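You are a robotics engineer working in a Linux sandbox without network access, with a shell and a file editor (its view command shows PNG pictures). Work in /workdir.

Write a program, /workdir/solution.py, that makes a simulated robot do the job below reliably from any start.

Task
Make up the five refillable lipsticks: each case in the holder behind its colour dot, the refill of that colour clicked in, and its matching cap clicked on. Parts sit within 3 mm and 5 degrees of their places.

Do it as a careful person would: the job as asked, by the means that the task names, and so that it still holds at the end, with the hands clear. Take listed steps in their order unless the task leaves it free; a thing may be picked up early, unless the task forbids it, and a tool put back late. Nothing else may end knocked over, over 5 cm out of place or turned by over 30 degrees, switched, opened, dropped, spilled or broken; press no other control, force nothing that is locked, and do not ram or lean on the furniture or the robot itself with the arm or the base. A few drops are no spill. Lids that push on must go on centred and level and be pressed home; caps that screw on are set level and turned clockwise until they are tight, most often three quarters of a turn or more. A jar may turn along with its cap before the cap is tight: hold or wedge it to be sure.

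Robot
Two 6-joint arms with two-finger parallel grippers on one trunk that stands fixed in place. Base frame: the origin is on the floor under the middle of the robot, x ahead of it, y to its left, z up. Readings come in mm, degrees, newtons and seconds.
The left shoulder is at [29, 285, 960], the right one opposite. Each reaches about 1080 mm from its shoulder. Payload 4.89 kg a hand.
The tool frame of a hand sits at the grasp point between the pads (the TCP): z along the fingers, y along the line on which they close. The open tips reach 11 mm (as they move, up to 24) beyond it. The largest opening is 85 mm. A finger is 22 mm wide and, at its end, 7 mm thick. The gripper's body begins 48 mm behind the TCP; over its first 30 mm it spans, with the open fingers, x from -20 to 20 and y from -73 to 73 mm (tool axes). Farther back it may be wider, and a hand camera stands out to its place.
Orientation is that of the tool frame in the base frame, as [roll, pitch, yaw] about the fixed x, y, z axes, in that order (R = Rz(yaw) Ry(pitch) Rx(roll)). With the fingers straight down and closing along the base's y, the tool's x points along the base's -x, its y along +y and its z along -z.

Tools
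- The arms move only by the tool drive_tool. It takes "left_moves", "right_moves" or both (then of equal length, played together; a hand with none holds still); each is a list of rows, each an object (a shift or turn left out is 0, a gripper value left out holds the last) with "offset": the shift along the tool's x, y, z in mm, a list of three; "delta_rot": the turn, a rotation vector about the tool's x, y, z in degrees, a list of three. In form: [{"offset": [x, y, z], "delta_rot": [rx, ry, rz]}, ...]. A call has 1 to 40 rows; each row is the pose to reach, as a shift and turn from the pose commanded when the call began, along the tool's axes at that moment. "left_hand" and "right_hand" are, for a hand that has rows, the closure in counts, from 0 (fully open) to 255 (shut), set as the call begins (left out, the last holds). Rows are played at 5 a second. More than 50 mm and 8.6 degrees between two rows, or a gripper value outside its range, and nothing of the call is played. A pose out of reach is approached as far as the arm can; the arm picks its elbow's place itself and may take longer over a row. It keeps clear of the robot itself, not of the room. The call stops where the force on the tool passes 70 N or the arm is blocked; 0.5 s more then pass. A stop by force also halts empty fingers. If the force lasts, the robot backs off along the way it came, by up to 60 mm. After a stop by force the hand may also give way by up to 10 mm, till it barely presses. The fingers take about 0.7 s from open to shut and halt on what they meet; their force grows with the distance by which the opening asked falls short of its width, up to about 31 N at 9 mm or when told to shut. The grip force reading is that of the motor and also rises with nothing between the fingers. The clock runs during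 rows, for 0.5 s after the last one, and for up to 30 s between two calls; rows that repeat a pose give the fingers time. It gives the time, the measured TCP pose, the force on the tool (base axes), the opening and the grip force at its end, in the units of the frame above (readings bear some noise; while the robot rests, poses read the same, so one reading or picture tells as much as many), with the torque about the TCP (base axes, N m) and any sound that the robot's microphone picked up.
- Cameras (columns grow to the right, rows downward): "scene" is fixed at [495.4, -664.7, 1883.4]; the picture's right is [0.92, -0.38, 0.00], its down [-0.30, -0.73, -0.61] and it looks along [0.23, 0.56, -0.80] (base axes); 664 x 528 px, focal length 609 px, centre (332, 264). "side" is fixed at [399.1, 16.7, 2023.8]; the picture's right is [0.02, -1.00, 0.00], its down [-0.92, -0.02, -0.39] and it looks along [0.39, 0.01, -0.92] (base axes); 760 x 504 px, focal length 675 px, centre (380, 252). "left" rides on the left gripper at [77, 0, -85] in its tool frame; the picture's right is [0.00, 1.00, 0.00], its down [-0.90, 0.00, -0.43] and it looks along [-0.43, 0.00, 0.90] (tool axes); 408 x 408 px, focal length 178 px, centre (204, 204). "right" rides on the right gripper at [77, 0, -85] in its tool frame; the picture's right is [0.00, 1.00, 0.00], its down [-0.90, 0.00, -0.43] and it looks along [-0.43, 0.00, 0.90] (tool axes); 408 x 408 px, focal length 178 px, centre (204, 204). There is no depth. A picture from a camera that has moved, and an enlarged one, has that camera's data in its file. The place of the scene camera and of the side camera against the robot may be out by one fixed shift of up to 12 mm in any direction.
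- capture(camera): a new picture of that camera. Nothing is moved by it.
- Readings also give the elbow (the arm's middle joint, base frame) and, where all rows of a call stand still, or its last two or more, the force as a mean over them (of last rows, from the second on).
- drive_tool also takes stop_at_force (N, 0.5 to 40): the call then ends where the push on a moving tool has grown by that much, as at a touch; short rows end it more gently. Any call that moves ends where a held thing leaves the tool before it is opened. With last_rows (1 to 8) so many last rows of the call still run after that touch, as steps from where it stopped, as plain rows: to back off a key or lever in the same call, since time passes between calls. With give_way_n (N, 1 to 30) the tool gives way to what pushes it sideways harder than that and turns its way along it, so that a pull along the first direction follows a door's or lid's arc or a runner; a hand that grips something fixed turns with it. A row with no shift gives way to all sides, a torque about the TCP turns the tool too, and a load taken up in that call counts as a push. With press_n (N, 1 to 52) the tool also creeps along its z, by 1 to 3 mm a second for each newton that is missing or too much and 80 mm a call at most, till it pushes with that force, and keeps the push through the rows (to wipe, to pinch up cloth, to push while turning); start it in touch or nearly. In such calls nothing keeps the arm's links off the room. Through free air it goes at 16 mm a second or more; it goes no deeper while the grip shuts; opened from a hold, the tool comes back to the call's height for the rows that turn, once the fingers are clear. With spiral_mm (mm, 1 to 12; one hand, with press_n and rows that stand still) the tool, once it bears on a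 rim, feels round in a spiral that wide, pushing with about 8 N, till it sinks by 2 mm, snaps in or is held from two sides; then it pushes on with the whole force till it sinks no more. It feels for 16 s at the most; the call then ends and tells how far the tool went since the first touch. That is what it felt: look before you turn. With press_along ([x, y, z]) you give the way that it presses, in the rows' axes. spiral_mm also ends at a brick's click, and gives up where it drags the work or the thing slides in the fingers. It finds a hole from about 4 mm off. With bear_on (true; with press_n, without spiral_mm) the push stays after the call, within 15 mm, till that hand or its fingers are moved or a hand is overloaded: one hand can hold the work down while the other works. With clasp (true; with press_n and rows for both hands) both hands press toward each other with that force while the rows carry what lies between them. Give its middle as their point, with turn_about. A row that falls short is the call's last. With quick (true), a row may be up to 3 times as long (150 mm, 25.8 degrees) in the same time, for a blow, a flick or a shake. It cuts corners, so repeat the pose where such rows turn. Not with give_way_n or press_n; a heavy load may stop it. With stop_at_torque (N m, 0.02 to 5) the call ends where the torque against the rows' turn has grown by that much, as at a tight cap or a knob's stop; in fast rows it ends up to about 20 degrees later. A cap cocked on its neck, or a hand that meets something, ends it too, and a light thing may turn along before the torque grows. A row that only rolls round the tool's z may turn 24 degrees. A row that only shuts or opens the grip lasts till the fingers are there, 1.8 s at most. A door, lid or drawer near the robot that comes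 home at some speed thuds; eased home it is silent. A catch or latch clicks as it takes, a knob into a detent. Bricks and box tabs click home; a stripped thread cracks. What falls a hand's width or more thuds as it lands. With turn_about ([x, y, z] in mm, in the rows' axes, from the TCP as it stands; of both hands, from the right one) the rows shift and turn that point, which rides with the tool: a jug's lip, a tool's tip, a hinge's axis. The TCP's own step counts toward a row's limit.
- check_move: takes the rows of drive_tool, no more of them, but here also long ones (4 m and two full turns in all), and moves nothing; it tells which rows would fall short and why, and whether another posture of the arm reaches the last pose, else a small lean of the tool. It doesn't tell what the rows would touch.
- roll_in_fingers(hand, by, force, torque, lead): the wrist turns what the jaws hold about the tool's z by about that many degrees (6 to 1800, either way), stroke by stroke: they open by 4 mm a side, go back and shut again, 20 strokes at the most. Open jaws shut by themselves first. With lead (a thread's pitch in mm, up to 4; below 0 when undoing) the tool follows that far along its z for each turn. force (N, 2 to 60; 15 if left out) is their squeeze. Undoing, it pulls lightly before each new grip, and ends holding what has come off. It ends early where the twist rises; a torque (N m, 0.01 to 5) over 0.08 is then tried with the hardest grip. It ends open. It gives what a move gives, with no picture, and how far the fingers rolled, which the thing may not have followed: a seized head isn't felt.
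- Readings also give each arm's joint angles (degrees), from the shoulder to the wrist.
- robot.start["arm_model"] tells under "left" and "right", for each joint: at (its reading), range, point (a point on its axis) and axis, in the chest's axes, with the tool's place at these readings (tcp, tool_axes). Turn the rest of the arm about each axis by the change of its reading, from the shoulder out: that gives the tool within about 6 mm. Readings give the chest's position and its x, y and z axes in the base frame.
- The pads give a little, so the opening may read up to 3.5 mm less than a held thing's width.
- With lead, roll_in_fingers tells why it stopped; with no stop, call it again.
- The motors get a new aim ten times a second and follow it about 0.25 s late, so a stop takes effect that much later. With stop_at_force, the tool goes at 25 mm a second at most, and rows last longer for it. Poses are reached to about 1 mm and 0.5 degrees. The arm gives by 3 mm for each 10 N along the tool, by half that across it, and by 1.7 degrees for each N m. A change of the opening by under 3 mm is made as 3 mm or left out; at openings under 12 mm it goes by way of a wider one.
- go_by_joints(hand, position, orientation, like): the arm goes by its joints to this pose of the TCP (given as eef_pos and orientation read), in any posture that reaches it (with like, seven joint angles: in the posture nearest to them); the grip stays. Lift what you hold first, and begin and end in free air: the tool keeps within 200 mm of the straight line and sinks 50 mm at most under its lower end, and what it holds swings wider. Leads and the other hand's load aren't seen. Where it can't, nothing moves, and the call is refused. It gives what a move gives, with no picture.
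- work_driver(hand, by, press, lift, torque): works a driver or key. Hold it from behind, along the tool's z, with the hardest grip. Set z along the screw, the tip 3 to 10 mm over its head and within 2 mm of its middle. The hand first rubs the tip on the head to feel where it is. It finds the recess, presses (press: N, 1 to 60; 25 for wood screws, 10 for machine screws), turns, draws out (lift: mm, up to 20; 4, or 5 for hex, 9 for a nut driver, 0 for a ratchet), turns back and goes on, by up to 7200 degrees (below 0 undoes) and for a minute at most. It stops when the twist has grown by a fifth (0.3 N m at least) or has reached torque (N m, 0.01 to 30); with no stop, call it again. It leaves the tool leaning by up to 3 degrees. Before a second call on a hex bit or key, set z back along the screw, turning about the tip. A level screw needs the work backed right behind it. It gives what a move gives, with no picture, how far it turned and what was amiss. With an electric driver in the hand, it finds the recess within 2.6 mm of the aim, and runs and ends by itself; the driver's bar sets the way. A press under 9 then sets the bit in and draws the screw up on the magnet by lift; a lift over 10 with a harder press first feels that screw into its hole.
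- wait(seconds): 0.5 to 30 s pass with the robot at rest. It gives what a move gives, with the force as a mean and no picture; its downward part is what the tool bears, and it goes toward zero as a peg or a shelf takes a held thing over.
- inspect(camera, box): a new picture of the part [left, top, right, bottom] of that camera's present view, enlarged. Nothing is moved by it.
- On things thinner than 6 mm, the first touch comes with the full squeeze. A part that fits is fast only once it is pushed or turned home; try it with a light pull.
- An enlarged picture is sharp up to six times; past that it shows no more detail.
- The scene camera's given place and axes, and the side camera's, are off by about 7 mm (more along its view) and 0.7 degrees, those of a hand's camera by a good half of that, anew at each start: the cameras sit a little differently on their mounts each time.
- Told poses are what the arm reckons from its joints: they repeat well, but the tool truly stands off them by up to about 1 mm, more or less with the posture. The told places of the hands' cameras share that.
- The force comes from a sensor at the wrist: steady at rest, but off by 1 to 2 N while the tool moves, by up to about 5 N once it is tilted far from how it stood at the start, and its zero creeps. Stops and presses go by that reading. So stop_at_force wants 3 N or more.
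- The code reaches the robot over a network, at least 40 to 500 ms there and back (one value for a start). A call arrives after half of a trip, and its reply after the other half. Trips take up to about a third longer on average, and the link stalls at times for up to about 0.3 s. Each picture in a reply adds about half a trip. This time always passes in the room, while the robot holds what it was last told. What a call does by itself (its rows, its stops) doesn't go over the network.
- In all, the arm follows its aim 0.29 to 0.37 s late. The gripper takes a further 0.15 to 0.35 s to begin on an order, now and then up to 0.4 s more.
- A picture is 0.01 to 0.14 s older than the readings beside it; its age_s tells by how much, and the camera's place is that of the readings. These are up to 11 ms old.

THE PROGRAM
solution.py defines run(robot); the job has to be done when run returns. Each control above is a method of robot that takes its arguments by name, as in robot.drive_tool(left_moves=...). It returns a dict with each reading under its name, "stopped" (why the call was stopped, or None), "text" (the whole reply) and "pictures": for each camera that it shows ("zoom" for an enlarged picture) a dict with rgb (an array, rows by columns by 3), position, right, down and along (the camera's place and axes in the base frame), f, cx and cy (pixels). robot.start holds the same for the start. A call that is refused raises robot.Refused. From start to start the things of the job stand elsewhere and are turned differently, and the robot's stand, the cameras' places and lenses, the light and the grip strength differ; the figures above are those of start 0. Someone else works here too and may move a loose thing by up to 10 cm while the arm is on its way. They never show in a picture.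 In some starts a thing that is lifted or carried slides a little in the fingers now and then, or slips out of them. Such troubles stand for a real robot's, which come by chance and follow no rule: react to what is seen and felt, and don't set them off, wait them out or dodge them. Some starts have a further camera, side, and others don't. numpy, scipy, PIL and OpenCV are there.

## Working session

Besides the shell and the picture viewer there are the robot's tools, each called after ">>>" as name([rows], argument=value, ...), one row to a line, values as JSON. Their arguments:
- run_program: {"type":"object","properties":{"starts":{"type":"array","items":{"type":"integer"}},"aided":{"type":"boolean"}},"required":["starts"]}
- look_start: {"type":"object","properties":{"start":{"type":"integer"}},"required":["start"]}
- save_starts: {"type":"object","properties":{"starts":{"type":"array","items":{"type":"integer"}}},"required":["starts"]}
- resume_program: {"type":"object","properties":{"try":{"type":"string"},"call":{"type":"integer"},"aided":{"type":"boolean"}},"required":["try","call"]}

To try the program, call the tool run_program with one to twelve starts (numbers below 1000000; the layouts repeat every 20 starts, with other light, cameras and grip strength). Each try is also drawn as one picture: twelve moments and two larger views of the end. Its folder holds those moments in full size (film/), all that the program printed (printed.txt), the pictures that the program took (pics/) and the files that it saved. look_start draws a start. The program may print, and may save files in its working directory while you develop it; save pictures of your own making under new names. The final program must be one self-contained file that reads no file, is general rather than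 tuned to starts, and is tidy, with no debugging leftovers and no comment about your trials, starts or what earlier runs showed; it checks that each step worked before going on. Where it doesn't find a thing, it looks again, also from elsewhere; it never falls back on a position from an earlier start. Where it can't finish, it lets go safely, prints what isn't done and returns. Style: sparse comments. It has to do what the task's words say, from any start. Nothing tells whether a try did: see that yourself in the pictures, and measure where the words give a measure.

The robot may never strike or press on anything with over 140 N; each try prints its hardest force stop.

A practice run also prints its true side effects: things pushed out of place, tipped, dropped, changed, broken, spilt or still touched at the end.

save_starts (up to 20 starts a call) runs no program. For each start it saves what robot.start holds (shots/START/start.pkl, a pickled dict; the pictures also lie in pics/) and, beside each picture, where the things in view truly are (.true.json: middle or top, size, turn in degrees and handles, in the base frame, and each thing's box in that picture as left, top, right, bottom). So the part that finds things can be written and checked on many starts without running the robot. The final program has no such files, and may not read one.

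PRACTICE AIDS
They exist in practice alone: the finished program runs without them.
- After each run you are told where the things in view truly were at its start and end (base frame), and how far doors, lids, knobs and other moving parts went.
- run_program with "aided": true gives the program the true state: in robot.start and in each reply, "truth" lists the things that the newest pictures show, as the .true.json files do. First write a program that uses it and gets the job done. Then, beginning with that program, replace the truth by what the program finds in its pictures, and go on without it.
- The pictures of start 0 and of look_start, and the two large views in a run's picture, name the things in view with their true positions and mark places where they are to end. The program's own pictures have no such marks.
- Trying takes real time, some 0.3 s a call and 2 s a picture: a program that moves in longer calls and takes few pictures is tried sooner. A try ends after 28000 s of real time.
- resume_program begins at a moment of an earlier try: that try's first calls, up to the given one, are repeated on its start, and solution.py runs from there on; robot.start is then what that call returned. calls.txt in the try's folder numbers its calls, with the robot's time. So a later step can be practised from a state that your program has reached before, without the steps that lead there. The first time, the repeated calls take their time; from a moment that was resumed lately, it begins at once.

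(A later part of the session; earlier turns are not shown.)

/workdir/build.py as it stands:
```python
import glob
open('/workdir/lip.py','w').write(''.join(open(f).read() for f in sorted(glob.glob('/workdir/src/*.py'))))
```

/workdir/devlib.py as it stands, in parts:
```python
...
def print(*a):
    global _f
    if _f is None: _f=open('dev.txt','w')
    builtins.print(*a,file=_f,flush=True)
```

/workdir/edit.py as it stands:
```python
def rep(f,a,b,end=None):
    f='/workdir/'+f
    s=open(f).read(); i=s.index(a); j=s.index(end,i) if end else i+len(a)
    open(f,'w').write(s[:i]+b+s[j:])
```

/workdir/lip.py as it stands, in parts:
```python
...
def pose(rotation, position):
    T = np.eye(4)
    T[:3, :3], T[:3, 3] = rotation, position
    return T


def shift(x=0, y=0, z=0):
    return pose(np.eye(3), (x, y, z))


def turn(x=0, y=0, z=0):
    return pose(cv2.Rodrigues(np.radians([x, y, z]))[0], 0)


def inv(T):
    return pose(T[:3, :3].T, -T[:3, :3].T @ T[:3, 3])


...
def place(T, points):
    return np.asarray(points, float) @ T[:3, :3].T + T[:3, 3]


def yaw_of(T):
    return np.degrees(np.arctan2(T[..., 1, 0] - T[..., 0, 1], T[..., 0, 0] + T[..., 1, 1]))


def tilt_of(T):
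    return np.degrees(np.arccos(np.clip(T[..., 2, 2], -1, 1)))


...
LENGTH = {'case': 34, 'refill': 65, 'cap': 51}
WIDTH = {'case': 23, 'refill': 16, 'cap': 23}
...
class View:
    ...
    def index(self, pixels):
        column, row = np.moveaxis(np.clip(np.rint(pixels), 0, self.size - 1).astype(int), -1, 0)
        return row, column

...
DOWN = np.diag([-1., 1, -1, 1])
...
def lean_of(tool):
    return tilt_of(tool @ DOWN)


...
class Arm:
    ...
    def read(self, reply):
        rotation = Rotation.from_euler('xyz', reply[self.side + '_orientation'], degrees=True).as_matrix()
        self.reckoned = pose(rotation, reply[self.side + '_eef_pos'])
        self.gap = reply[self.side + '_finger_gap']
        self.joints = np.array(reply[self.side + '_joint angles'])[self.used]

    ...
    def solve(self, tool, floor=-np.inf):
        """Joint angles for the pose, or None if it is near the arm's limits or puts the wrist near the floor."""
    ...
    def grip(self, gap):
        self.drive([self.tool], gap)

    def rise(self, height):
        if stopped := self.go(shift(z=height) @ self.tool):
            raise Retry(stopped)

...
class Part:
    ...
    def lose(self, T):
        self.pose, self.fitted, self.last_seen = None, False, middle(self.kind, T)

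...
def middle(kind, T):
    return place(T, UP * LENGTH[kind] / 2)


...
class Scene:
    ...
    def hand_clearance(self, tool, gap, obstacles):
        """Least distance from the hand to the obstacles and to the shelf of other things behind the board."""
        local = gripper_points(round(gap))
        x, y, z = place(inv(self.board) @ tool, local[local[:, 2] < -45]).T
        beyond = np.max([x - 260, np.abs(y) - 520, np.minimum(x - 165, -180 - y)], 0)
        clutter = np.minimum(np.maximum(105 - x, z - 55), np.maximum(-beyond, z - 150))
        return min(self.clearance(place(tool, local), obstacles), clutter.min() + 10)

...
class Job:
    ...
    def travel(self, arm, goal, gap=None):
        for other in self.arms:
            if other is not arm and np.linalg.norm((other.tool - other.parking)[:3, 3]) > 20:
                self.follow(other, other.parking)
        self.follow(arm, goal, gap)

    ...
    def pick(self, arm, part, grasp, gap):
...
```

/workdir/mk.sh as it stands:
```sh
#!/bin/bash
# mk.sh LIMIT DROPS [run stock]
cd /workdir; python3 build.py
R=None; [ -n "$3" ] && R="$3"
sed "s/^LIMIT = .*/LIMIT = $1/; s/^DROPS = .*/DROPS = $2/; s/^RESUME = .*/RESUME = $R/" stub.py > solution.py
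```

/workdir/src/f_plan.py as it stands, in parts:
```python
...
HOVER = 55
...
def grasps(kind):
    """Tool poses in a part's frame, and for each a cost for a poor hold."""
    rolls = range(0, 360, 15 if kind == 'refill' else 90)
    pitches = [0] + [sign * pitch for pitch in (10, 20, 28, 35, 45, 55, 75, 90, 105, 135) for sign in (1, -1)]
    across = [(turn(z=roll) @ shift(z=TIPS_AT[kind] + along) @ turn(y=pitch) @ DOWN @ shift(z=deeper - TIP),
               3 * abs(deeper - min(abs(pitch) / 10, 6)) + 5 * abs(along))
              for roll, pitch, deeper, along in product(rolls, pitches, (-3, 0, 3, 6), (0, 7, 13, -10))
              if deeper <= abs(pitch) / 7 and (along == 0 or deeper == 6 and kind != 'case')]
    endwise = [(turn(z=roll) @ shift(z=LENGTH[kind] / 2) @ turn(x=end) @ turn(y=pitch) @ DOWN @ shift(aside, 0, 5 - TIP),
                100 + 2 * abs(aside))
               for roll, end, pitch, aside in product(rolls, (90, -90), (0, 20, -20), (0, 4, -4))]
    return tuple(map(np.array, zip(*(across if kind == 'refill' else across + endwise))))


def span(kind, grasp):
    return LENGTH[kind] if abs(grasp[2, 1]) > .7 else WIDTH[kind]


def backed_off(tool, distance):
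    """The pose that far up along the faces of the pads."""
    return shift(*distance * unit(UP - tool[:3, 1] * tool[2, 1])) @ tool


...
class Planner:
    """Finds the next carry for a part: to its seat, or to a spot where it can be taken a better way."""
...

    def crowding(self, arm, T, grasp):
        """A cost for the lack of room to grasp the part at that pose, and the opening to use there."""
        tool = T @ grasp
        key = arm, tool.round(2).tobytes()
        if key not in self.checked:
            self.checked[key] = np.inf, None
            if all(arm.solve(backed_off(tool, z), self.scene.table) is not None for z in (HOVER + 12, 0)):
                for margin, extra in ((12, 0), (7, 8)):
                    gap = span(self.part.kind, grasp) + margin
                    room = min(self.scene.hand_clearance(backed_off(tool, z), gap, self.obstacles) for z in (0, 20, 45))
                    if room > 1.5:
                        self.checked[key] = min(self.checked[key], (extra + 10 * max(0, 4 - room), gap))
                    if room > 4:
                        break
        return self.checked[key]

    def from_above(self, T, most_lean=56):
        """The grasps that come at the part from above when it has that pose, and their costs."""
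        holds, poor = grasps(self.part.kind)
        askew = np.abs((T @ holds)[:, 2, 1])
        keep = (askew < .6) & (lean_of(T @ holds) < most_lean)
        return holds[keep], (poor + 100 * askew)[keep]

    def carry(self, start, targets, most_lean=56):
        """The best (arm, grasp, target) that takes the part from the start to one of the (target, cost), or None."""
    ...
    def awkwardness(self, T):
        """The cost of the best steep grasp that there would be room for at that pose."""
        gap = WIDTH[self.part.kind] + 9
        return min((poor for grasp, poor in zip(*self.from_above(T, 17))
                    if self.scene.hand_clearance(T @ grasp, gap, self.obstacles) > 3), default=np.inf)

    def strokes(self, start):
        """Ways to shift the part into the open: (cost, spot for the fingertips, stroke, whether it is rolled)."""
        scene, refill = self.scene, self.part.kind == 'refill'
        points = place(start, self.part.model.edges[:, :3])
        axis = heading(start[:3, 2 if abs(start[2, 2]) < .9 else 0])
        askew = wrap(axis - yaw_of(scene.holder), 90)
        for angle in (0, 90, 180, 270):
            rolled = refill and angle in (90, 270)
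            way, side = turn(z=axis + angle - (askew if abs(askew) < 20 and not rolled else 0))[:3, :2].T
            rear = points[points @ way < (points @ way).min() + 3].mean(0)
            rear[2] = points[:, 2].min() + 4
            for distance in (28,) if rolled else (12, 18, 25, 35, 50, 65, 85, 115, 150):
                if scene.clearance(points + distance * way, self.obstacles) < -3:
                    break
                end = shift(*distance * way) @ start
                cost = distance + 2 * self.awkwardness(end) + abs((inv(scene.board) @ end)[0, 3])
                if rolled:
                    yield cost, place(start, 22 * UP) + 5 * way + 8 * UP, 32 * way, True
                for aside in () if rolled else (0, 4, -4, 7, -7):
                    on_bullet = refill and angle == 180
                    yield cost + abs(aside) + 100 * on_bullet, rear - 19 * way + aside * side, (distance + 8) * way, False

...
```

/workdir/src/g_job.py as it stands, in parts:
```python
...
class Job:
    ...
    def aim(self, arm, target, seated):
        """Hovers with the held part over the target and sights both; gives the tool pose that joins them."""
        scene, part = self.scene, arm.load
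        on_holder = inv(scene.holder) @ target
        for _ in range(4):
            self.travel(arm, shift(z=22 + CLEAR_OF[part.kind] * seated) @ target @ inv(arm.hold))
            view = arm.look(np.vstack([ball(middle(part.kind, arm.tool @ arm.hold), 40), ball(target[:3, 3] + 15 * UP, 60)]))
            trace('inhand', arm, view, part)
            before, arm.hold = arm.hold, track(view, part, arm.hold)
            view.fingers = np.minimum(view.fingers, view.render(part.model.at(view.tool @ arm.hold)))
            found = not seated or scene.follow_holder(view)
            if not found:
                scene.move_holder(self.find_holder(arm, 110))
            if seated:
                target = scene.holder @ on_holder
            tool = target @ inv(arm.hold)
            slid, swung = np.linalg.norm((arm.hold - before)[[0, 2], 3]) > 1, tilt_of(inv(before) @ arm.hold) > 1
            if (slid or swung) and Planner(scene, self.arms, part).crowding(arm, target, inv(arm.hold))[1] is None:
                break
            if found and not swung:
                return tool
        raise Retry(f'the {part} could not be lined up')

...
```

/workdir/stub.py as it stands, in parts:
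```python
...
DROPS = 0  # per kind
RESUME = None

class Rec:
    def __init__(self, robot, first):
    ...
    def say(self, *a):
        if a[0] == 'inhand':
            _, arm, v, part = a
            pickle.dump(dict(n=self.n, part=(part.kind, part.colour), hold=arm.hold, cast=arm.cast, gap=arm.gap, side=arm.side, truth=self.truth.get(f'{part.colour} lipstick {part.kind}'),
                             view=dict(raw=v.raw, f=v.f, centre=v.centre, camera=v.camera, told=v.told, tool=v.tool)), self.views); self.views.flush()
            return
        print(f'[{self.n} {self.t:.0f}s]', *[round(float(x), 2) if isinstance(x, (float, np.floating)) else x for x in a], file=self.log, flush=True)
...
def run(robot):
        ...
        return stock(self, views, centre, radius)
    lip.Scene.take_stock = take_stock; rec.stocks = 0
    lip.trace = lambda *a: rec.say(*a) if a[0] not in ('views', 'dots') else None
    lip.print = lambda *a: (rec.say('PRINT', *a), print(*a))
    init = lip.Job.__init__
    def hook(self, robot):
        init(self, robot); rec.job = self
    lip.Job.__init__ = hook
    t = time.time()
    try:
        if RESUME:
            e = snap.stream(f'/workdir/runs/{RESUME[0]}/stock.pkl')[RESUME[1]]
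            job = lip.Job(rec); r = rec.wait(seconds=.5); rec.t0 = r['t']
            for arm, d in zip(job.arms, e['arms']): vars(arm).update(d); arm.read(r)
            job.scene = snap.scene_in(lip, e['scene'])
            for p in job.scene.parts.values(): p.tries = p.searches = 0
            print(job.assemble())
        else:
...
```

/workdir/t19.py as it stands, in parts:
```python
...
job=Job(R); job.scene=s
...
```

```bash
cd /workdir && python3 - <<'EOF'
from edit import rep
rep('src/f_plan.py', """        gap = WIDTH[self.part.kind] + 9
        return min((poor for grasp, poor in zip(*self.from_above(T, 17))
                    if self.scene.hand_clearance(T @ grasp, gap, self.obstacles) > 3), default=np.inf)
""", """        holds, poor = self.from_above(T, 22)
        least = np.inf
        for k, arm in product(np.argsort(poor), self.arms):
            if poor[k] < least:
                least = min(least, poor[k] + self.crowding(arm, T, holds[k])[0])
        return least
""")
rep('src/f_plan.py', "(0, 20, -20), (0, 4, -4))]", "(0, 10, -10, 20, -20), (0, 4, -4, 7, -7))]")
rep('src/f_plan.py', "100 + 2 * abs(aside))", "100 + aside ** 2 / 2)")
s=open('src/f_plan.py').read()
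a=s.index("    def crowding("); b=s.index("    def from_above(")
s=s[:a]+'''    def room(self, tool, width):
        for margin, extra in ((12, 0), (7, 8)):
            room = min(self.scene.hand_clearance(backed_off(tool, z), width + margin, self.obstacles) for z in (0, 20, 45))
            yield (extra + 10 * max(0, 4 - room), width + margin) if room > 1.5 else (np.inf, 0)

    def crowding(self, arm, T, grasp):
        """A cost for the lack of room to grasp the part at that pose, and the opening to use there (0 if none will do)."""
        tool = T @ grasp
        key = tool.round(2).tobytes()
        if key not in self.checked:
            self.checked[key] = min(self.room(tool, span(self.part.kind, grasp)))
        if (arm, key) not in self.checked:
            reached = (arm.solve(backed_off(tool, z), self.scene.table) is not None for z in (HOVER + 12, 0))
            self.checked[arm, key] = self.checked[key] if self.checked[key][1] and all(reached) else (np.inf, 0)
        return self.checked[arm, key]

'''+s[b:]
open('src/f_plan.py','w').write(s)
rep('src/g_job.py', "if (slid or swung) and Planner(scene, self.arms, part).crowding(arm, target, inv(arm.hold))[1] is None:", "if (slid or swung) and not Planner(scene, self.arms, part).crowding(arm, target, inv(arm.hold))[1]:")
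EOF
python3 build.py; cat >> t19.py <<'EOF'
if len(sys.argv)>4:
    p.fitted=False; start=p.pose=s.board@shift(x,y,z+WIDTH[kind]/2)@turn(z=a)@turn(y=90)@shift(z=-LENGTH[kind]/2); rows=[]
    for g,poor in zip(*pl.from_above(start)):
        tool=start@g
        rows.append((round(min(s.hand_clearance(backed_off(tool,z),span(p.kind,g)+7,pl.obstacles) for z in (0,20,45)),1),span(kind,g),round(lean_of(tool)),round(yaw_of(tool@DOWN)),round(tool[2,1],2),round(poor),tool))
    for r in sorted(rows,key=lambda r:-r[0])[:14]: print(*r[:-1],[[arm.solve(backed_off(r[-1],z),s.table) is not None for z in (0,67)] for arm in job.arms])
    print([(str(q),place(inv(s.board),middle(q.kind,q.pose)).round().tolist(),round(tilt_of(q.pose))) for q in s.parts.values() if q.pose is not None and q.kind=='cap'])
EOF
(python3 t19.py 021_start13 4 32 d > v/o1.txt 2>&1 &) ; python3 t19.py 021_start16 4 0,1,10,11,19,21,22,31,32,36; sleep 5; cat v/o1.txt
```

```text
board [855.38 -61.05 767.88]
0 refill 0 -126 0 0 | push right yaw 90 lean 0 [73.  0.  0.] room 3.7 7s
1 refill 0 -126 0 180 | push right yaw 90 lean 0 [-73.  -0.  -0.] room 3.7 7s
2 refill 38 0 0 90 | NONE 14s
3 refill 38 60 0 270 | NONE 12s
4 refill 103 -40 -9 90 | roll right yaw 0 lean 26 [32.  0.  0.] room 6.2 12s
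5 refill 163 -40 -9 90 | roll right yaw 0 lean 26 [-32.  -0.   0.] room 10.5 8s
6 refill 0 23 27 0 | push right yaw 0 lean 7 [-20.  -0.   0.] room 6.8 11s
7 case 42 0 0 90 | staged right span 34 lean 10 side 0.00 crowd 19 along 17 below 4 ->90 2s
8 case 0 130 0 0 | staged left span 34 lean 10 side 0.00 crowd 20 along 17 below 4 ->90 1s
9 cap 42 0 0 90 | staged right span 51 lean 10 side 0.00 crowd 0 along 26 below 4 ->90 2s
board [755.49  40.51 769.09]
0 case 0 130 0 0 | NONE 4s
-2.9 34 0 90 0.0 108 [[True, True], [True, False]]
-2.9 34 0 -90 0.0 108 [[True, True], [True, False]]
-3.9 34 10 90 0.0 108 [[True, True], [False, False]]
-3.9 34 10 -90 0.0 108 [[True, True], [False, False]]
-4.6 34 10 90 0.0 108 [[True, True], [True, True]]
-4.6 34 10 -90 0.0 108 [[True, True], [True, True]]
-4.7 34 20 90 0.0 108 [[True, True], [False, False]]
-4.7 34 20 -90 0.0 108 [[True, True], [False, False]]
-5.6 34 0 90 0.0 124 [[True, True], [True, False]]
-5.6 34 0 -90 0.0 124 [[True, True], [True, False]]
-5.9 34 20 90 0.0 124 [[True, True], [False, False]]
-5.9 34 20 -90 0.0 124 [[True, True], [False, False]]
-6.0 34 10 90 0.0 124 [[True, True], [False, False]]
-6.0 34 20 90 0.0 108 [[True, True], [True, True]]
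[('red cap', [26.0, 160.0, 11.0], 90), ('pink cap', [41.0, 321.0, 25.0], 0), ('orange cap', [27.0, 216.0, 11.0], 90), ('purple cap', [41.0, 375.0, 25.0], 0), ('brown cap', [41.0, 267.0, 25.0], 0)]
```

```bash
cd /workdir && python3 - <<'EOF'
from edit import rep
rep('src/f_plan.py', """        holds, poor = self.from_above(T, 22)
        least = np.inf
""", """        holds, poor = self.from_above(T, 22)
        least = 160
""")
rep('src/f_plan.py', '''"""The cost of the best steep grasp that there would be room for at that pose."""''', '''"""The cost of the best steep grasp that there would be room for at that pose; high if there is none."""''')
rep('stub.py', "RESUME = None\n", "RESUME = None\nPLANT = 0\n")
rep('stub.py', "    t = time.time()\n    try:", '''    if PLANT:
        move, pending, done, rng = lip.Job.move, lip.Job.pending, set(), rec.rng
        sign = lambda: rng.choice([0, 180])
        scen = [lambda: (rng.uniform(-15, 15), rng.uniform(-140, -128), 45, sign()), lambda: (-39, rng.uniform(-80, 80), 45, 90 + sign()), lambda: (39, rng.uniform(-80, 80), 45, 90 + sign()),
                lambda: (rng.uniform(-5, 15), rng.choice([-69, -23, 23, 69]), 62, sign()), lambda: (rng.choice([-104, 104, 150, 160]), rng.uniform(-100, 20), 30, 90 + sign())]
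        order = list(rng.permutation(5))
        def planted(self, planner, arm, grasp, target):
            part = planner.part
            if part.kind == 'refill' and part not in done and all(p.fitted or p.tries >= lip.MOST_TRIES for p in done):
                done.add(part); k = order.pop()
                for attempt in range(6):
                    x, y, z, a = scen[k]()
                    T = self.scene.board @ lip.shift(x, y, z + 4 * attempt) @ lip.turn(z=a) @ lip.turn(y=90) @ lip.shift(z=-32)
                    if step := planner.carry(part.pose, [(T @ lip.turn(z=r), 0) for r in range(0, 360, 15)]):
                        arm, grasp, T = step; rec.say('PLANT', str(part), k, x, y, z, a)
                        self.pick(arm, part, grasp, planner.crowding(arm, part.pose, grasp)[1]); arm.rise(45)
                        self.travel(arm, T @ lip.inv(arm.hold)); arm.load = None; arm.grip(arm.gap + 9); part.lose(T); arm.rise(50)
                        return
            move(self, planner, arm, grasp, target)
        def waiting(self, kind):
            parts = [] if kind == 'cap' else pending(self, kind)
            return [p for p in parts if p in done] or parts
        lip.Job.move, lip.Job.pending = planted, waiting
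    t = time.time()
    try:''')
EOF
./mk.sh 1500 0; sed -i 's/^PLANT = 0/PLANT = 1/' solution.py; python3 t19.py 021_start16 4 10,11; python3 tplan.py 0 5 14 2>&1 | tail -30 | cut -c1-200
```

```text
board [855.38 -61.05 767.88]
0 refill 38 0 0 90 | push right yaw 0 lean 0 [-0. 20.  0.] room 3.7 14s
1 refill 38 60 0 270 | push left yaw 0 lean 7 [  0. -20.   0.] room 1.6 14s
0 [807. -60.] 4s  |pincas l 0/-5>0/-0 z0 s0.0 c8 |purcap l 15/132>15/-60 z-1 s0.0 c0 L[-49.   8.] |purcap r 45/120>45/0 z0 s0.0 c0 U[-62. -30.]
5 [857. -60.] 5s  |brocas l 0/16>0/-0 z0 s0.0 c0 U[-62. -30.] |brocap l 0/-14>0/-0 z0 s0.0 c0 U[-62. -30.]
14 [ 857. -110.] 8s  |purcap l 0/-8>0/-0 z3 s0.0 c0 U[-62.  30.] |brocap l 10/-14>10/-0 z-0 s0.0 c0 U[-62. -30.] |pincap l 0/101>0/-0 z0 s0.0 c0 L[ 16. 190.] |pincap l 45/-0>45/90 z0 s0.0 c0 U[-10. 19
```

```bash
cd /workdir && python3 - <<'EOF'
from edit import rep
rep('src/f_plan.py', "cost = distance + 2 * self.awkwardness(end)", "cost = distance + (1 if rolled else 2) * self.awkwardness(end)")
EOF
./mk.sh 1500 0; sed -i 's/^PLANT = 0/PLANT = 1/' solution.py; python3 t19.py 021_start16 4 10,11
```

```text
board [855.38 -61.05 767.88]
0 refill 38 0 0 90 | roll right yaw 0 lean 7 [32.  0.  0.] room 1.0 13s
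1 refill 38 60 0 270 | push left yaw 0 lean 7 [  0. -20.   0.] room 1.6 14s
```

>>> run_program(starts=[0,1,2,4,6,7,14,16], aided=true)

```text
start 0: the program ran to its end; ended at 1047 s after 469 calls; force stops 0; side effects: lip refill purple on the floor; picture: runs/022_start0/film.png
truly, at the start (base frame, mm): red lipstick case middle [767.0, 207.0, 786.0], turned -102.0 degrees; pink lipstick case middle [767.0, 99.0, 786.0], turned -95.0 degrees; orange lipstick case middle [767.0, 315.0, 786.0], turned -88.0 degrees; purple lipstick case middle [776.0, 146.0, 786.0], turned 11.0 degrees; brown lipstick case middle [767.0, 261.0, 786.0], turned -74.0 degrees; red lipstick refill middle [785.0, -373.0, 801.0], turned -90.0 degrees; pink lipstick refill middle [829.0, -229.0, 801.0], turned -90.0 degrees; orange lipstick refill middle [829.0, -421.0, 801.0], turned -90.0 degrees; purple lipstick refill middle [829.0, -325.0, 801.0], turned -90.0 degrees; brown lipstick refill middle [785.0, -277.0, 801.0], turned -90.0 degrees; red lipstick cap middle [847.0, 99.0, 794.0], turned -80.0 degrees; pink lipstick cap middle [847.0, 261.0, 794.0], turned -86.0 degrees; orange lipstick cap middle [847.0, 153.0, 794.0], turned -92.0 degrees; purple lipstick cap middle [851.0, 300.0, 780.0], turned -138.0 degrees; brown lipstick cap middle [847.0, 207.0, 794.0], turned -104.0 degrees
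truly, at the end (base frame, mm): red lipstick case middle [813.0, 32.0, 798.0], turned -90.0 degrees; pink lipstick case middle [813.0, -14.0, 798.0], turned -90.0 degrees; orange lipstick case middle [813.0, -60.0, 798.0], turned -90.0 degrees; purple lipstick case middle [812.0, -106.0, 798.0], turned 0.0 degrees; brown lipstick case middle [813.0, -152.0, 798.0], turned -90.0 degrees; red lipstick refill middle [813.0, 32.0, 826.0], turned -171.0 degrees; pink lipstick refill middle [813.0, -14.0, 826.0], turned 33.0 degrees; orange lipstick refill middle [813.0, -60.0, 826.0], turned 102.0 degrees; purple lipstick refill middle [-141.0, -350.0, 8.0], turned -57.0 degrees; brown lipstick refill middle [813.0, -152.0, 826.0], turned -90.0 degrees; red lipstick cap middle [847.0, 99.0, 794.0], turned -80.0 degrees; pink lipstick cap middle [847.0, 261.0, 794.0], turned -86.0 degrees; orange lipstick cap middle [847.0, 153.0, 794.0], turned -92.0 degrees; purple lipstick cap middle [851.0, 300.0, 780.0], turned -80.0 degrees; brown lipstick cap middle [847.0, 207.0, 794.0], turned -104.0 degrees; clear plastic bag middle [606.0, 652.0, 773.0]
Trouble: the fingers met something on their way to the red refill
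Trouble: the fingers met something on their way to the red refill
Not done: the purple refill is not fitted; the red cap is not fitted; the pink cap is not fitted; the orange cap is not fitted; the purple cap is not fitted; the brown cap is not fitted

start 1: the program ran to its end; ended at 1074 s after 443 calls; force stops 0; side effects: none; picture: runs/022_start1/film.png
truly, at the start (base frame, mm): red lipstick case middle [717.0, 307.0, 786.0], turned -102.0 degrees; pink lipstick case middle [717.0, 199.0, 786.0], turned -95.0 degrees; orange lipstick case middle [717.0, 415.0, 786.0], turned -88.0 degrees; purple lipstick case middle [717.0, 253.0, 786.0], turned -81.0 degrees; brown lipstick case middle [717.0, 361.0, 786.0], turned -74.0 degrees; red lipstick refill middle [735.0, -273.0, 801.0], turned -90.0 degrees; pink lipstick refill middle [779.0, -129.0, 801.0], turned -90.0 degrees; orange lipstick refill middle [779.0, -321.0, 801.0], turned -90.0 degrees; purple lipstick refill middle [779.0, -225.0, 801.0], turned -90.0 degrees; brown lipstick refill middle [735.0, -177.0, 801.0], turned -90.0 degrees; red lipstick cap middle [797.0, 199.0, 794.0], turned -80.0 degrees; pink lipstick cap middle [797.0, 361.0, 794.0], turned -86.0 degrees; orange lipstick cap middle [797.0, 253.0, 794.0], turned -92.0 degrees; purple lipstick cap middle [797.0, 415.0, 794.0], turned -98.0 degrees; brown lipstick cap middle [797.0, 307.0, 794.0], turned -104.0 degrees; eye pencil middle [919.0, -318.0, 835.0], turned -89.0 degrees
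truly, at the end (base frame, mm): red lipstick case middle [762.0, 133.0, 798.0], turned -89.0 degrees; pink lipstick case middle [762.0, 87.0, 798.0], turned -90.0 degrees; orange lipstick case middle [762.0, 41.0, 798.0], turned -90.0 degrees; purple lipstick case middle [762.0, -5.0, 798.0], turned -90.0 degrees; brown lipstick case middle [763.0, -52.0, 798.0], turned -89.0 degrees; red lipstick refill middle [762.0, 133.0, 826.0], turned 56.0 degrees; pink lipstick refill middle [762.0, 87.0, 826.0], turned 123.0 degrees; orange lipstick refill middle [762.0, 41.0, 826.0], turned -126.0 degrees; purple lipstick refill middle [762.0, -5.0, 826.0], turned -79.0 degrees; brown lipstick refill middle [763.0, -52.0, 826.0], turned -90.0 degrees; red lipstick cap middle [797.0, 199.0, 794.0], turned -80.0 degrees; pink lipstick cap middle [797.0, 361.0, 794.0], turned -86.0 degrees; orange lipstick cap middle [797.0, 253.0, 794.0], turned -92.0 degrees; purple lipstick cap middle [797.0, 415.0, 794.0], turned -98.0 degrees; brown lipstick cap middle [797.0, 307.0, 794.0], turned -104.0 degrees; clear plastic bag middle [556.0, 752.0, 773.0]
Trouble: the orange case was not gripped
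Trouble: the fingers met something on their way to the pink refill
Trouble: the fingers met something on their way to the pink refill
Trouble: the brown refill is no longer where it was
Not done: the red cap is not fitted; the pink cap is not fitted; the orange cap is not fitted; the purple cap is not fitted; the brown cap is not fitted

start 2: the program ran to its end; ended at 1278 s after 556 calls; force stops 0; side effects: none; picture: runs/022_start2/film.png
truly, at the start (base frame, mm): red lipstick case middle [767.0, 257.0, 786.0], turned -102.0 degrees; pink lipstick case middle [767.0, 149.0, 786.0], turned -95.0 degrees; orange lipstick case middle [767.0, 365.0, 786.0], turned -88.0 degrees; purple lipstick case middle [767.0, 203.0, 786.0], turned -81.0 degrees; brown lipstick case middle [780.0, 300.0, 786.0], turned 92.0 degrees; red lipstick refill middle [785.0, -323.0, 801.0], turned -90.0 degrees; pink lipstick refill middle [829.0, -179.0, 801.0], turned -90.0 degrees; orange lipstick refill middle [829.0, -371.0, 801.0], turned -90.0 degrees; purple lipstick refill middle [829.0, -275.0, 801.0], turned -90.0 degrees; brown lipstick refill middle [785.0, -227.0, 801.0], turned -90.0 degrees; red lipstick cap middle [847.0, 149.0, 794.0], turned -80.0 degrees; pink lipstick cap middle [847.0, 311.0, 794.0], turned -86.0 degrees; orange lipstick cap middle [847.0, 203.0, 794.0], turned -92.0 degrees; purple lipstick cap middle [847.0, 365.0, 794.0], turned -98.0 degrees; brown lipstick cap middle [847.0, 257.0, 794.0], turned -104.0 degrees; lipstick holder middle [806.0, -10.0, 782.0], turned -90.0 degrees
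truly, at the end (base frame, mm): red lipstick case middle [814.0, 81.0, 798.0], turned -180.0 degrees; pink lipstick case middle [813.0, 34.0, 798.0], turned -90.0 degrees; orange lipstick case middle [813.0, -11.0, 798.0], turned -90.0 degrees; purple lipstick case middle [813.0, -58.0, 798.0], turned 0.0 degrees; brown lipstick case middle [813.0, -103.0, 798.0], turned 89.0 degrees; red lipstick refill middle [814.0, 81.0, 826.0], turned -63.0 degrees; pink lipstick refill middle [813.0, 34.0, 826.0], turned 34.0 degrees; orange lipstick refill middle [813.0, -11.0, 826.0], turned 79.0 degrees; purple lipstick refill middle [813.0, -58.0, 826.0], turned -65.0 degrees; brown lipstick refill middle [813.0, -103.0, 826.0], turned 77.0 degrees; red lipstick cap middle [847.0, 149.0, 794.0], turned -80.0 degrees; pink lipstick cap middle [847.0, 311.0, 794.0], turned -86.0 degrees; orange lipstick cap middle [847.0, 203.0, 794.0], turned -92.0 degrees; purple lipstick cap middle [847.0, 365.0, 794.0], turned -98.0 degrees; brown lipstick cap middle [847.0, 257.0, 794.0], turned -104.0 degrees; clear plastic bag middle [606.0, 702.0, 773.0]
Trouble: the purple case was not gripped
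Trouble: the red refill was not gripped
Trouble: the red refill was not gripped
Trouble: the red refill was not gripped
Trouble: the red refill is no longer where it was
Trouble: the fingers met something on their way to the red refill
Trouble: the fingers met something on their way to the red refill
Not done: the red cap is not fitted; the pink cap is not fitted; the orange cap is not fitted; the purple cap is not fitted; the brown cap is not fitted

start 4: the program ran to its end; ended at 765 s after 372 calls; force stops 0; side effects: lip refill pink on the floor; picture: runs/022_start4/film.png
truly, at the start (base frame, mm): red lipstick case middle [817.0, 207.0, 786.0], turned -102.0 degrees; pink lipstick case middle [817.0, 99.0, 786.0], turned -95.0 degrees; orange lipstick case middle [817.0, 315.0, 786.0], turned -88.0 degrees; purple lipstick case middle [817.0, 153.0, 786.0], turned -81.0 degrees; brown lipstick case middle [817.0, 261.0, 786.0], turned -74.0 degrees; red lipstick refill middle [835.0, -373.0, 801.0], turned -90.0 degrees; pink lipstick refill middle [879.0, -229.0, 801.0], turned -90.0 degrees; orange lipstick refill middle [879.0, -421.0, 801.0], turned -90.0 degrees; purple lipstick refill middle [879.0, -325.0, 801.0], turned -90.0 degrees; brown lipstick refill middle [835.0, -277.0, 801.0], turned -90.0 degrees; red lipstick cap middle [897.0, 99.0, 794.0], turned -80.0 degrees; pink lipstick cap middle [897.0, 261.0, 794.0], turned -86.0 degrees; orange lipstick cap middle [897.0, 153.0, 794.0], turned -92.0 degrees; purple lipstick cap middle [897.0, 315.0, 794.0], turned -98.0 degrees; brown lipstick cap middle [897.0, 207.0, 794.0], turned -104.0 degrees; lipstick kit board middle [857.0, -60.0, 773.0], turned -90.0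 degrees
truly, at the end (base frame, mm): red lipstick case middle [861.0, 30.0, 798.0], turned -91.0 degrees; pink lipstick case middle [860.0, -16.0, 798.0], turned -90.0 degrees; orange lipstick case middle [861.0, -61.0, 798.0], turned -90.0 degrees; purple lipstick case middle [860.0, -107.0, 798.0], turned -90.0 degrees; brown lipstick case middle [860.0, -154.0, 798.0], turned -90.0 degrees; red lipstick refill middle [861.0, 30.0, 826.0], turned 117.0 degrees; pink lipstick refill middle [531.0, -174.0, 8.0], turned 88.0 degrees; orange lipstick refill middle [861.0, -61.0, 826.0], turned -90.0 degrees; purple lipstick refill middle [860.0, -107.0, 826.0], turned -90.0 degrees; brown lipstick refill middle [860.0, -154.0, 826.0], turned -92.0 degrees; red lipstick cap middle [897.0, 99.0, 794.0], turned -80.0 degrees; pink lipstick cap middle [897.0, 261.0, 794.0], turned -86.0 degrees; orange lipstick cap middle [897.0, 153.0, 794.0], turned -92.0 degrees; purple lipstick cap middle [897.0, 315.0, 794.0], turned -98.0 degrees; brown lipstick cap middle [897.0, 207.0, 794.0], turned -104.0 degrees; clear plastic bag middle [656.0, 652.0, 773.0]
Not done: the pink refill is not fitted; the red cap is not fitted; the pink cap is not fitted; the orange cap is not fitted; the purple cap is not fitted; the brown cap is not fitted

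start 6: the program ran to its end; ended at 1054 s after 494 calls; force stops 0; side effects: none; picture: runs/022_start6/film.png
truly, at the start (base frame, mm): red lipstick case middle [767.0, 357.0, 786.0], turned -102.0 degrees; pink lipstick case middle [767.0, 249.0, 786.0], turned -95.0 degrees; orange lipstick case middle [767.0, 465.0, 786.0], turned -88.0 degrees; purple lipstick case middle [767.0, 303.0, 786.0], turned -81.0 degrees; brown lipstick case middle [767.0, 411.0, 786.0], turned -74.0 degrees; red lipstick refill middle [785.0, -223.0, 801.0], turned -90.0 degrees; pink lipstick refill middle [829.0, -79.0, 801.0], turned -90.0 degrees; orange lipstick refill middle [829.0, -271.0, 801.0], turned -90.0 degrees; purple lipstick refill middle [829.0, -175.0, 801.0], turned -90.0 degrees; brown lipstick refill middle [785.0, -127.0, 801.0], turned -90.0 degrees; red lipstick cap middle [847.0, 249.0, 794.0], turned -80.0 degrees; pink lipstick cap middle [847.0, 411.0, 794.0], turned -86.0 degrees; orange lipstick cap middle [847.0, 303.0, 794.0], turned -92.0 degrees; purple lipstick cap middle [828.0, 452.0, 780.0], turned -168.0 degrees; brown lipstick cap middle [847.0, 357.0, 794.0], turned -104.0 degrees; side hook middle [974.0, 325.0, 815.0], turned 108.0 degrees
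truly, at the end (base frame, mm): red lipstick case middle [813.0, 182.0, 798.0], turned -90.0 degrees; pink lipstick case middle [812.0, 136.0, 798.0], turned -90.0 degrees; orange lipstick case middle [812.0, 89.0, 798.0], turned -89.0 degrees; purple lipstick case middle [812.0, 44.0, 798.0], turned -90.0 degrees; brown lipstick case middle [813.0, -2.0, 798.0], turned -90.0 degrees; red lipstick refill middle [813.0, 182.0, 826.0], turned 33.0 degrees; pink lipstick refill middle [812.0, 136.0, 826.0], turned -124.0 degrees; orange lipstick refill middle [982.0, 83.0, 768.0], turned -10.0 degrees; purple lipstick refill middle [812.0, 44.0, 826.0], turned -90.0 degrees; brown lipstick refill middle [813.0, -2.0, 826.0], turned -90.0 degrees; red lipstick cap middle [847.0, 249.0, 794.0], turned -80.0 degrees; pink lipstick cap middle [847.0, 411.0, 794.0], turned -86.0 degrees; orange lipstick cap middle [847.0, 303.0, 794.0], turned -92.0 degrees; purple lipstick cap middle [828.0, 452.0, 780.0], turned -95.0 degrees; brown lipstick cap middle [847.0, 357.0, 794.0], turned -104.0 degrees
Trouble: the fingers met something on their way to the orange refill
Trouble: the fingers met something on their way to the orange refill
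Trouble: the orange refill is no longer where it was
Trouble: the fingers met something on their way to the orange refill
Not done: the orange refill is not fitted; the red cap is not fitted; the pink cap is not fitted; the orange cap is not fitted; the purple cap is not fitted; the brown cap is not fitted

start 7: the program ran to its end; ended at 887 s after 390 calls; force stops 0; side effects: lip refill orange on the floor; picture: runs/022_start7/film.png
truly, at the start (base frame, mm): red lipstick case middle [817.0, 257.0, 786.0], turned -102.0 degrees; pink lipstick case middle [817.0, 149.0, 786.0], turned -95.0 degrees; orange lipstick case middle [817.0, 365.0, 786.0], turned -88.0 degrees; purple lipstick case middle [803.0, 190.0, 786.0], turned -32.0 degrees; brown lipstick case middle [817.0, 311.0, 786.0], turned -74.0 degrees; red lipstick refill middle [835.0, -323.0, 801.0], turned -90.0 degrees; pink lipstick refill middle [879.0, -179.0, 801.0], turned -90.0 degrees; orange lipstick refill middle [879.0, -371.0, 801.0], turned -90.0 degrees; purple lipstick refill middle [879.0, -275.0, 801.0], turned -90.0 degrees; brown lipstick refill middle [835.0, -227.0, 801.0], turned -90.0 degrees; red lipstick cap middle [897.0, 149.0, 794.0], turned -80.0 degrees; pink lipstick cap middle [897.0, 311.0, 794.0], turned -86.0 degrees; orange lipstick cap middle [897.0, 203.0, 794.0], turned -92.0 degrees; purple lipstick cap middle [883.0, 354.0, 780.0], turned -147.0 degrees; brown lipstick cap middle [891.0, 262.0, 780.0], turned -170.0 degrees; side hook middle [1024.0, 225.0, 815.0], turned 108.0 degrees
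truly, at the end (base frame, mm): red lipstick case middle [862.0, 82.0, 798.0], turned -90.0 degrees; pink lipstick case middle [862.0, 36.0, 798.0], turned 0.0 degrees; orange lipstick case middle [862.0, -10.0, 798.0], turned -90.0 degrees; purple lipstick case middle [862.0, -56.0, 798.0], turned 0.0 degrees; brown lipstick case middle [862.0, -102.0, 798.0], turned -90.0 degrees; red lipstick refill middle [862.0, 82.0, 826.0], turned 101.0 degrees; pink lipstick refill middle [862.0, 36.0, 826.0], turned -147.0 degrees; orange lipstick refill middle [266.0, -259.0, 8.0], turned 24.0 degrees; purple lipstick refill middle [862.0, -56.0, 826.0], turned -90.0 degrees; brown lipstick refill middle [862.0, -102.0, 826.0], turned -90.0 degrees; red lipstick cap middle [897.0, 149.0, 794.0], turned -80.0 degrees; pink lipstick cap middle [897.0, 311.0, 794.0], turned -86.0 degrees; orange lipstick cap middle [897.0, 203.0, 794.0], turned -92.0 degrees; purple lipstick cap middle [883.0, 354.0, 780.0], turned -91.0 degrees; brown lipstick cap middle [891.0, 262.0, 780.0], turned -85.0 degrees; clear plastic bag middle [656.0, 702.0, 773.0]
Not done: the orange refill is not fitted; the red cap is not fitted; the pink cap is not fitted; the orange cap is not fitted; the purple cap is not fitted; the brown cap is not fitted

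start 14: the program ran to its end; ended at 1227 s after 501 calls; force stops 0; side effects: none; picture: runs/022_start14/film.png
truly, at the start (base frame, mm): red lipstick case middle [817.0, 157.0, 786.0], turned -102.0 degrees; pink lipstick case middle [817.0, 49.0, 786.0], turned -95.0 degrees; orange lipstick case middle [817.0, 265.0, 786.0], turned -88.0 degrees; purple lipstick case middle [817.0, 103.0, 786.0], turned -81.0 degrees; brown lipstick case middle [817.0, 211.0, 786.0], turned -74.0 degrees; red lipstick refill middle [835.0, -423.0, 801.0], turned -90.0 degrees; pink lipstick refill middle [879.0, -279.0, 801.0], turned -90.0 degrees; orange lipstick refill middle [879.0, -471.0, 801.0], turned -90.0 degrees; purple lipstick refill middle [879.0, -375.0, 801.0], turned -90.0 degrees; brown lipstick refill middle [835.0, -327.0, 801.0], turned -90.0 degrees; red lipstick cap middle [897.0, 49.0, 794.0], turned -80.0 degrees; pink lipstick cap middle [894.0, 220.0, 780.0], turned -169.0 degrees; orange lipstick cap middle [897.0, 103.0, 794.0], turned -92.0 degrees; purple lipstick cap middle [897.0, 265.0, 794.0], turned -98.0 degrees; brown lipstick cap middle [897.0, 157.0, 794.0], turned -104.0 degrees; lipstick kit board middle [857.0, -110.0, 773.0], turned -90.0 degrees
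truly, at the end (base frame, mm): red lipstick case middle [863.0, -19.0, 798.0], turned -90.0 degrees; pink lipstick case middle [863.0, -64.0, 798.0], turned -90.0 degrees; orange lipstick case middle [862.0, -110.0, 798.0], turned -90.0 degrees; purple lipstick case middle [863.0, -156.0, 798.0], turned -90.0 degrees; brown lipstick case middle [862.0, -202.0, 798.0], turned -90.0 degrees; red lipstick refill middle [863.0, -19.0, 826.0], turned 130.0 degrees; pink lipstick refill middle [863.0, -64.0, 826.0], turned 160.0 degrees; orange lipstick refill middle [862.0, -110.0, 826.0], turned 102.0 degrees; purple lipstick refill middle [863.0, -156.0, 826.0], turned 78.0 degrees; brown lipstick refill middle [862.0, -202.0, 826.0], turned 146.0 degrees; red lipstick cap middle [897.0, 49.0, 794.0], turned -80.0 degrees; pink lipstick cap middle [894.0, 220.0, 780.0], turned -49.0 degrees; orange lipstick cap middle [897.0, 103.0, 794.0], turned -92.0 degrees; purple lipstick cap middle [897.0, 265.0, 794.0], turned -98.0 degrees; brown lipstick cap middle [897.0, 157.0, 794.0], turned -104.0 degrees; clear plastic bag middle [656.0, 602.0, 773.0]
Trouble: the pink refill was not gripped
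Trouble: the pink refill was not gripped
Not done: the red cap is not fitted; the pink cap is not fitted; the orange cap is not fitted; the purple cap is not fitted; the brown cap is not fitted

start 16: the program ran to its end; ended at 1374 s after 503 calls; force stops 0; side effects: none; picture: runs/022_start16/film.png
truly, at the start (base frame, mm): red lipstick case middle [817.0, 207.0, 786.0], turned -102.0 degrees; pink lipstick case middle [817.0, 99.0, 786.0], turned -95.0 degrees; orange lipstick case middle [817.0, 315.0, 786.0], turned -88.0 degrees; purple lipstick case middle [817.0, 153.0, 786.0], turned -81.0 degrees; brown lipstick case middle [817.0, 261.0, 786.0], turned -74.0 degrees; red lipstick refill middle [835.0, -373.0, 801.0], turned -90.0 degrees; pink lipstick refill middle [879.0, -229.0, 801.0], turned -90.0 degrees; orange lipstick refill middle [879.0, -421.0, 801.0], turned -90.0 degrees; purple lipstick refill middle [879.0, -325.0, 801.0], turned -90.0 degrees; brown lipstick refill middle [835.0, -277.0, 801.0], turned -90.0 degrees; red lipstick cap middle [897.0, 99.0, 794.0], turned -80.0 degrees; pink lipstick cap middle [897.0, 261.0, 794.0], turned -86.0 degrees; orange lipstick cap middle [897.0, 153.0, 794.0], turned -92.0 degrees; purple lipstick cap middle [880.0, 301.0, 780.0], turned -135.0 degrees; brown lipstick cap middle [897.0, 207.0, 794.0], turned -104.0 degrees
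truly, at the end (base frame, mm): red lipstick case middle [862.0, 32.0, 798.0], turned -90.0 degrees; pink lipstick case middle [862.0, -15.0, 798.0], turned -90.0 degrees; orange lipstick case middle [863.0, -60.0, 798.0], turned -90.0 degrees; purple lipstick case middle [863.0, -106.0, 798.0], turned -90.0 degrees; brown lipstick case middle [862.0, -152.0, 798.0], turned -90.0 degrees; red lipstick refill middle [862.0, 32.0, 826.0], turned 126.0 degrees; pink lipstick refill middle [862.0, -15.0, 826.0], turned 76.0 degrees; orange lipstick refill middle [863.0, -60.0, 826.0], turned -90.0 degrees; purple lipstick refill middle [863.0, -106.0, 826.0], turned -79.0 degrees; brown lipstick refill middle [964.0, -33.0, 768.0], turned 180.0 degrees; red lipstick cap middle [897.0, 99.0, 794.0], turned -80.0 degrees; pink lipstick cap middle [897.0, 261.0, 794.0], turned -86.0 degrees; orange lipstick cap middle [897.0, 153.0, 794.0], turned -92.0 degrees; purple lipstick cap middle [880.0, 301.0, 780.0], turned -65.0 degrees; brown lipstick cap middle [897.0, 207.0, 794.0], turned -104.0 degrees; clear plastic bag middle [656.0, 652.0, 773.0]
Trouble: no way was found to take the remaining parts
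Trouble: no way was found to take the remaining parts
Trouble: no way was found to take the remaining parts
Trouble: no way was found to take the remaining parts
Trouble: no way was found to take the remaining parts
Trouble: no way was found to take the remaining parts
Trouble: no way was found to take the remaining parts
Trouble: no way was found to take the remaining parts
Not done: the brown refill is not fitted; the red cap is not fitted; the pink cap is not fitted; the orange cap is not fitted; the purple cap is not fitted; the brown cap is not fitted
```

```bash
cd /workdir; for s in 0 4 7; do echo == $s; awk '/PLANT/{p=1} p' runs/022_start$s/dev.txt | grep -E "PLANT|NUDGE|touched|rolled|pushed|TRUE|PRINT|MOVE" | grep -v -E "cap|case" | sed 's/lipstick //; s/   */ /g; s/ refill//; s/\[\([0-9]*\) [0-9]*s\]/\1/' | cut -c1-110; done
```

```text
== 0
118 PLANT red 2 39 8.49 45 270
125 TRUE SLIP red [-3.1 -0.5 1.2] tilt 90 off 0 [844.0, -52.0, 814.0]
126 TRUE MOVED red [ 58. -17. -37.] [902.0, -69.0, 777.0] -12.0 90
127 TRUE MOVED red [70. -7. -9.] [972.0, -76.0, 768.0] -7.0 90
133 MOVE red right lean 21 15 yaw 85 -60 to [760. 3. 778.] 90
137 PRINT Trouble: the fingers met something on their way to the red
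148 MOVE red right lean 15 0 yaw 84 -60 to [760. 3. 778.] 90
152 PRINT Trouble: the fingers met something on their way to the red
163 NUDGE red right [957.96 -63.86 803.18] -6.76 26.0 [-31.78 3.77 0. ] True
166 touched [ 0.14 -0.24 -5.28]
167 TRUE MOVED red [-4. 1. 0.] [968.0, -75.0, 768.0] -7.0 90
167 rolled [-7.56 0.66 -7.08]
168 TRUE MOVED red [ 7. -1. 0.] [975.0, -76.0, 768.0] -7.0 90
170 touched [-0.16 -0.34 -6.98]
171 TRUE MOVED red [-5. 1. 0.] [970.0, -75.0, 768.0] -8.0 90
171 rolled [-16.56 1.96 -13.68]
174 touched [ 0.24 -0.04 -4.08]
175 TRUE MOVED red [-16. 2. 0.] [953.0, -73.0, 768.0] 173.0 90
175 rolled [-31.46 3.76 -14.38]
183 MOVE red right lean 35 55 yaw -97 0 to [744. 31. 770.] 0
190 TRUE SLIP red [ 3.2 -0.6 -0.3] tilt 0 off 0 [742.0, 30.0, 824.0]
195 MOVE red left lean 0 0 yaw -15 -15 to [812. 33. 795.] 0
210 PLANT pink 1 -39 -37.22 45 90
218 TRUE SLIP pink [-3. 1.1 0.2] tilt 90 off 0 [766.0, -95.0, 814.0]
219 TRUE MOVED pink [ -3. -6. -37.] [763.0, -101.0, 777.0] 2.0 90
226 NUDGE pink right [ 758.45 -110.11 810.11] 1.95 0.0 [-31.98 -1.09 0. ] True
229 touched [0.05 0.01 0.49]
230 TRUE MOVED pink [-5. 0. 0.] [758.0, -101.0, 777.0] 2.0 90
230 rolled [-7.95 -0.49 0.49]
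233 touched [ 0.65 -0.19 0.39]
234 TRUE MOVED pink [-9. 0. 0.] [750.0, -101.0, 777.0] -178.0 90
234 rolled [-16.05 -0.59 0.29]
237 touched [0.45 0.31 0.49]
238 TRUE MOVED pink [-16. -1. 0.] [734.0, -102.0, 777.0] -178.0 90
238 rolled [-31.45 -0.79 0.29]
246 MOVE pink right lean 35 55 yaw 92 0 to [744. -89. 770.] 0
253 TRUE SLIP pink [ 2.4 -1. -0.4] tilt 0 off 0 [743.0, -89.0, 822.0]
258 MOVE pink right lean 0 0 yaw 15 15 to [812. -13. 795.] 0
272 PLANT orange 0 12.83 -128.42 45 180
279 TRUE SLIP orange [ 2.9 -0.9 -0.3] tilt 90 off 0 [816.0, -188.0, 812.0]
280 TRUE MOVED orange [ -9. 2. -35.] [807.0, -186.0, 777.0] -90.0 90
287 NUDGE orange right [ 857.93 -191.45 798.04] 90.03 0.0 [-73. -0.03 -0. ] False
290 TRUE MOVED orange [-68. -3. 0.] [739.0, -189.0, 777.0] -89.0 90
290 pushed [-73.33 0.35 0.06]
298 MOVE orange right lean 35 55 yaw 2 -90 to [744. -89. 770.] 0
305 TRUE SLIP orange [-2.9 -0.3 -1. ] tilt 1 off 1 [743.0, -90.0, 823.0]
310 MOVE orange right lean 0 0 yaw 15 15 to [812. -59. 795.] 0
324 PLANT purple 4 -104 -58.43 30 270
331 TRUE SLIP purple [-2. -0.6 -0.9] tilt 90 off 0 [702.0, -119.0, 798.0]
332 TRUE MOVED purple [-114. 38. -30.] [588.0, -81.0, 768.0] -14.0 90
333 TRUE MOVED purple [-654. -225. -745.] [-66.0, -306.0, 23.0] 7.0 126
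334 TRUE MOVED purple [-75. -44. -15.] [-141.0, -350.0, 8.0] -57.0 90
389 MOVE brown right lean 0 0 yaw 9 9 to [ 812. -151. 795.] 0
== 4
133 PLANT red 3 12.69 -23 62 180
141 TRUE MOVED red [ 0. -1. -29.] [868.0, -85.0, 804.0] -89.0 90
148 NUDGE red right [915.32 -83.4 824.68] 0.02 7.0 [-33. -0.01 -0. ] False
151 TRUE MOVED red [-28. 1. 0.] [840.0, -84.0, 804.0] -90.0 90
151 pushed [-33.02 -0.2 0.02]
159 MOVE red right lean 0 0 yaw 1 -90 to [794. -63. 777.] 90
171 MOVE red left lean 35 55 yaw 90 0 to [794. -31. 769.] 0
184 MOVE red left lean 0 0 yaw -15 -15 to [860. 30. 793.] 0
198 PLANT pink 1 -39 -33.56 45 90
207 TRUE MOVED pink [-129. -8. -45.] [688.0, -101.0, 768.0] 178.0 90
208 TRUE MOVED pink [-152. 5. 0.] [536.0, -96.0, 768.0] 178.0 90
209 TRUE MOVED pink [ -5. -78. -760.] [531.0, -174.0, 8.0] 88.0 90
264 MOVE orange right lean 0 0 yaw 1 1 to [860. -62. 793.] 0
278 MOVE purple right lean 0 0 yaw 2 2 to [ 860. -108. 793.] 0
292 MOVE brown right lean 0 0 yaw 8 8 to [ 860. -154. 793.] 0
== 7
117 PLANT red 2 39 59.67 45 270
126 TRUE MOVED red [ 4. -9. -36.] [899.0, 39.0, 777.0] -178.0 90
134 NUDGE red left [896.5 49.34 809.38] 1.89 14.0 [31.98 1.05 0. ] True
137 touched [ 0.45 -0.31 -1.67]
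138 TRUE MOVED red [4. 0. 0.] [903.0, 39.0, 777.0] -178.0 90
138 rolled [ 8.15 0.09 -0.77]
140 TRUE MOVED red [ 10. -41. 0.] [912.0, -2.0, 777.0] -177.0 90
141 TRUE MOVED red [ 20. -32. 0.] [932.0, -34.0, 777.0] 3.0 90
148 MOVE red right lean 35 55 yaw -88 0 to [793. 80. 768.] 0
161 MOVE red left lean 0 0 yaw -15 -15 to [861. 82. 792.] 0
176 PLANT pink 0 10.85 -138.47 45 180
185 TRUE MOVED pink [ 0. -2. -36.] [867.0, -151.0, 777.0] -90.0 90
192 NUDGE pink right [ 917.02 -143.7 796.11] 89.96 0.0 [-93. 0.06 0. ] False
195 TRUE MOVED pink [-87. -1. 0.] [780.0, -152.0, 777.0] -89.0 90
195 pushed [-92.72 0.5 -0.51]
203 MOVE pink right lean 35 55 yaw 2 -90 to [793. -40. 768.] 0
213 TRUE SLIP pink [ 1.9 0.6 -0.5] tilt 0 off 0 [794.0, -41.0, 802.0]
215 MOVE pink left lean 0 0 yaw -15 -15 to [861. 36. 792.] 0
230 PLANT orange 4 -104 -72.37 30 90
239 TRUE MOVED orange [-139. -14. -38.] [612.0, -97.0, 768.0] -180.0 90
240 TRUE MOVED orange [-231. -85. -732.] [381.0, -182.0, 36.0] 33.0 93
241 TRUE MOVED orange [-115. -77. -28.] [266.0, -259.0, 8.0] 24.0 90
296 MOVE purple right lean 0 0 yaw 3 3 to [861. -56. 792.] 0
310 MOVE brown right lean 0 0 yaw 4 4 to [ 861. -102. 792.] 0
```

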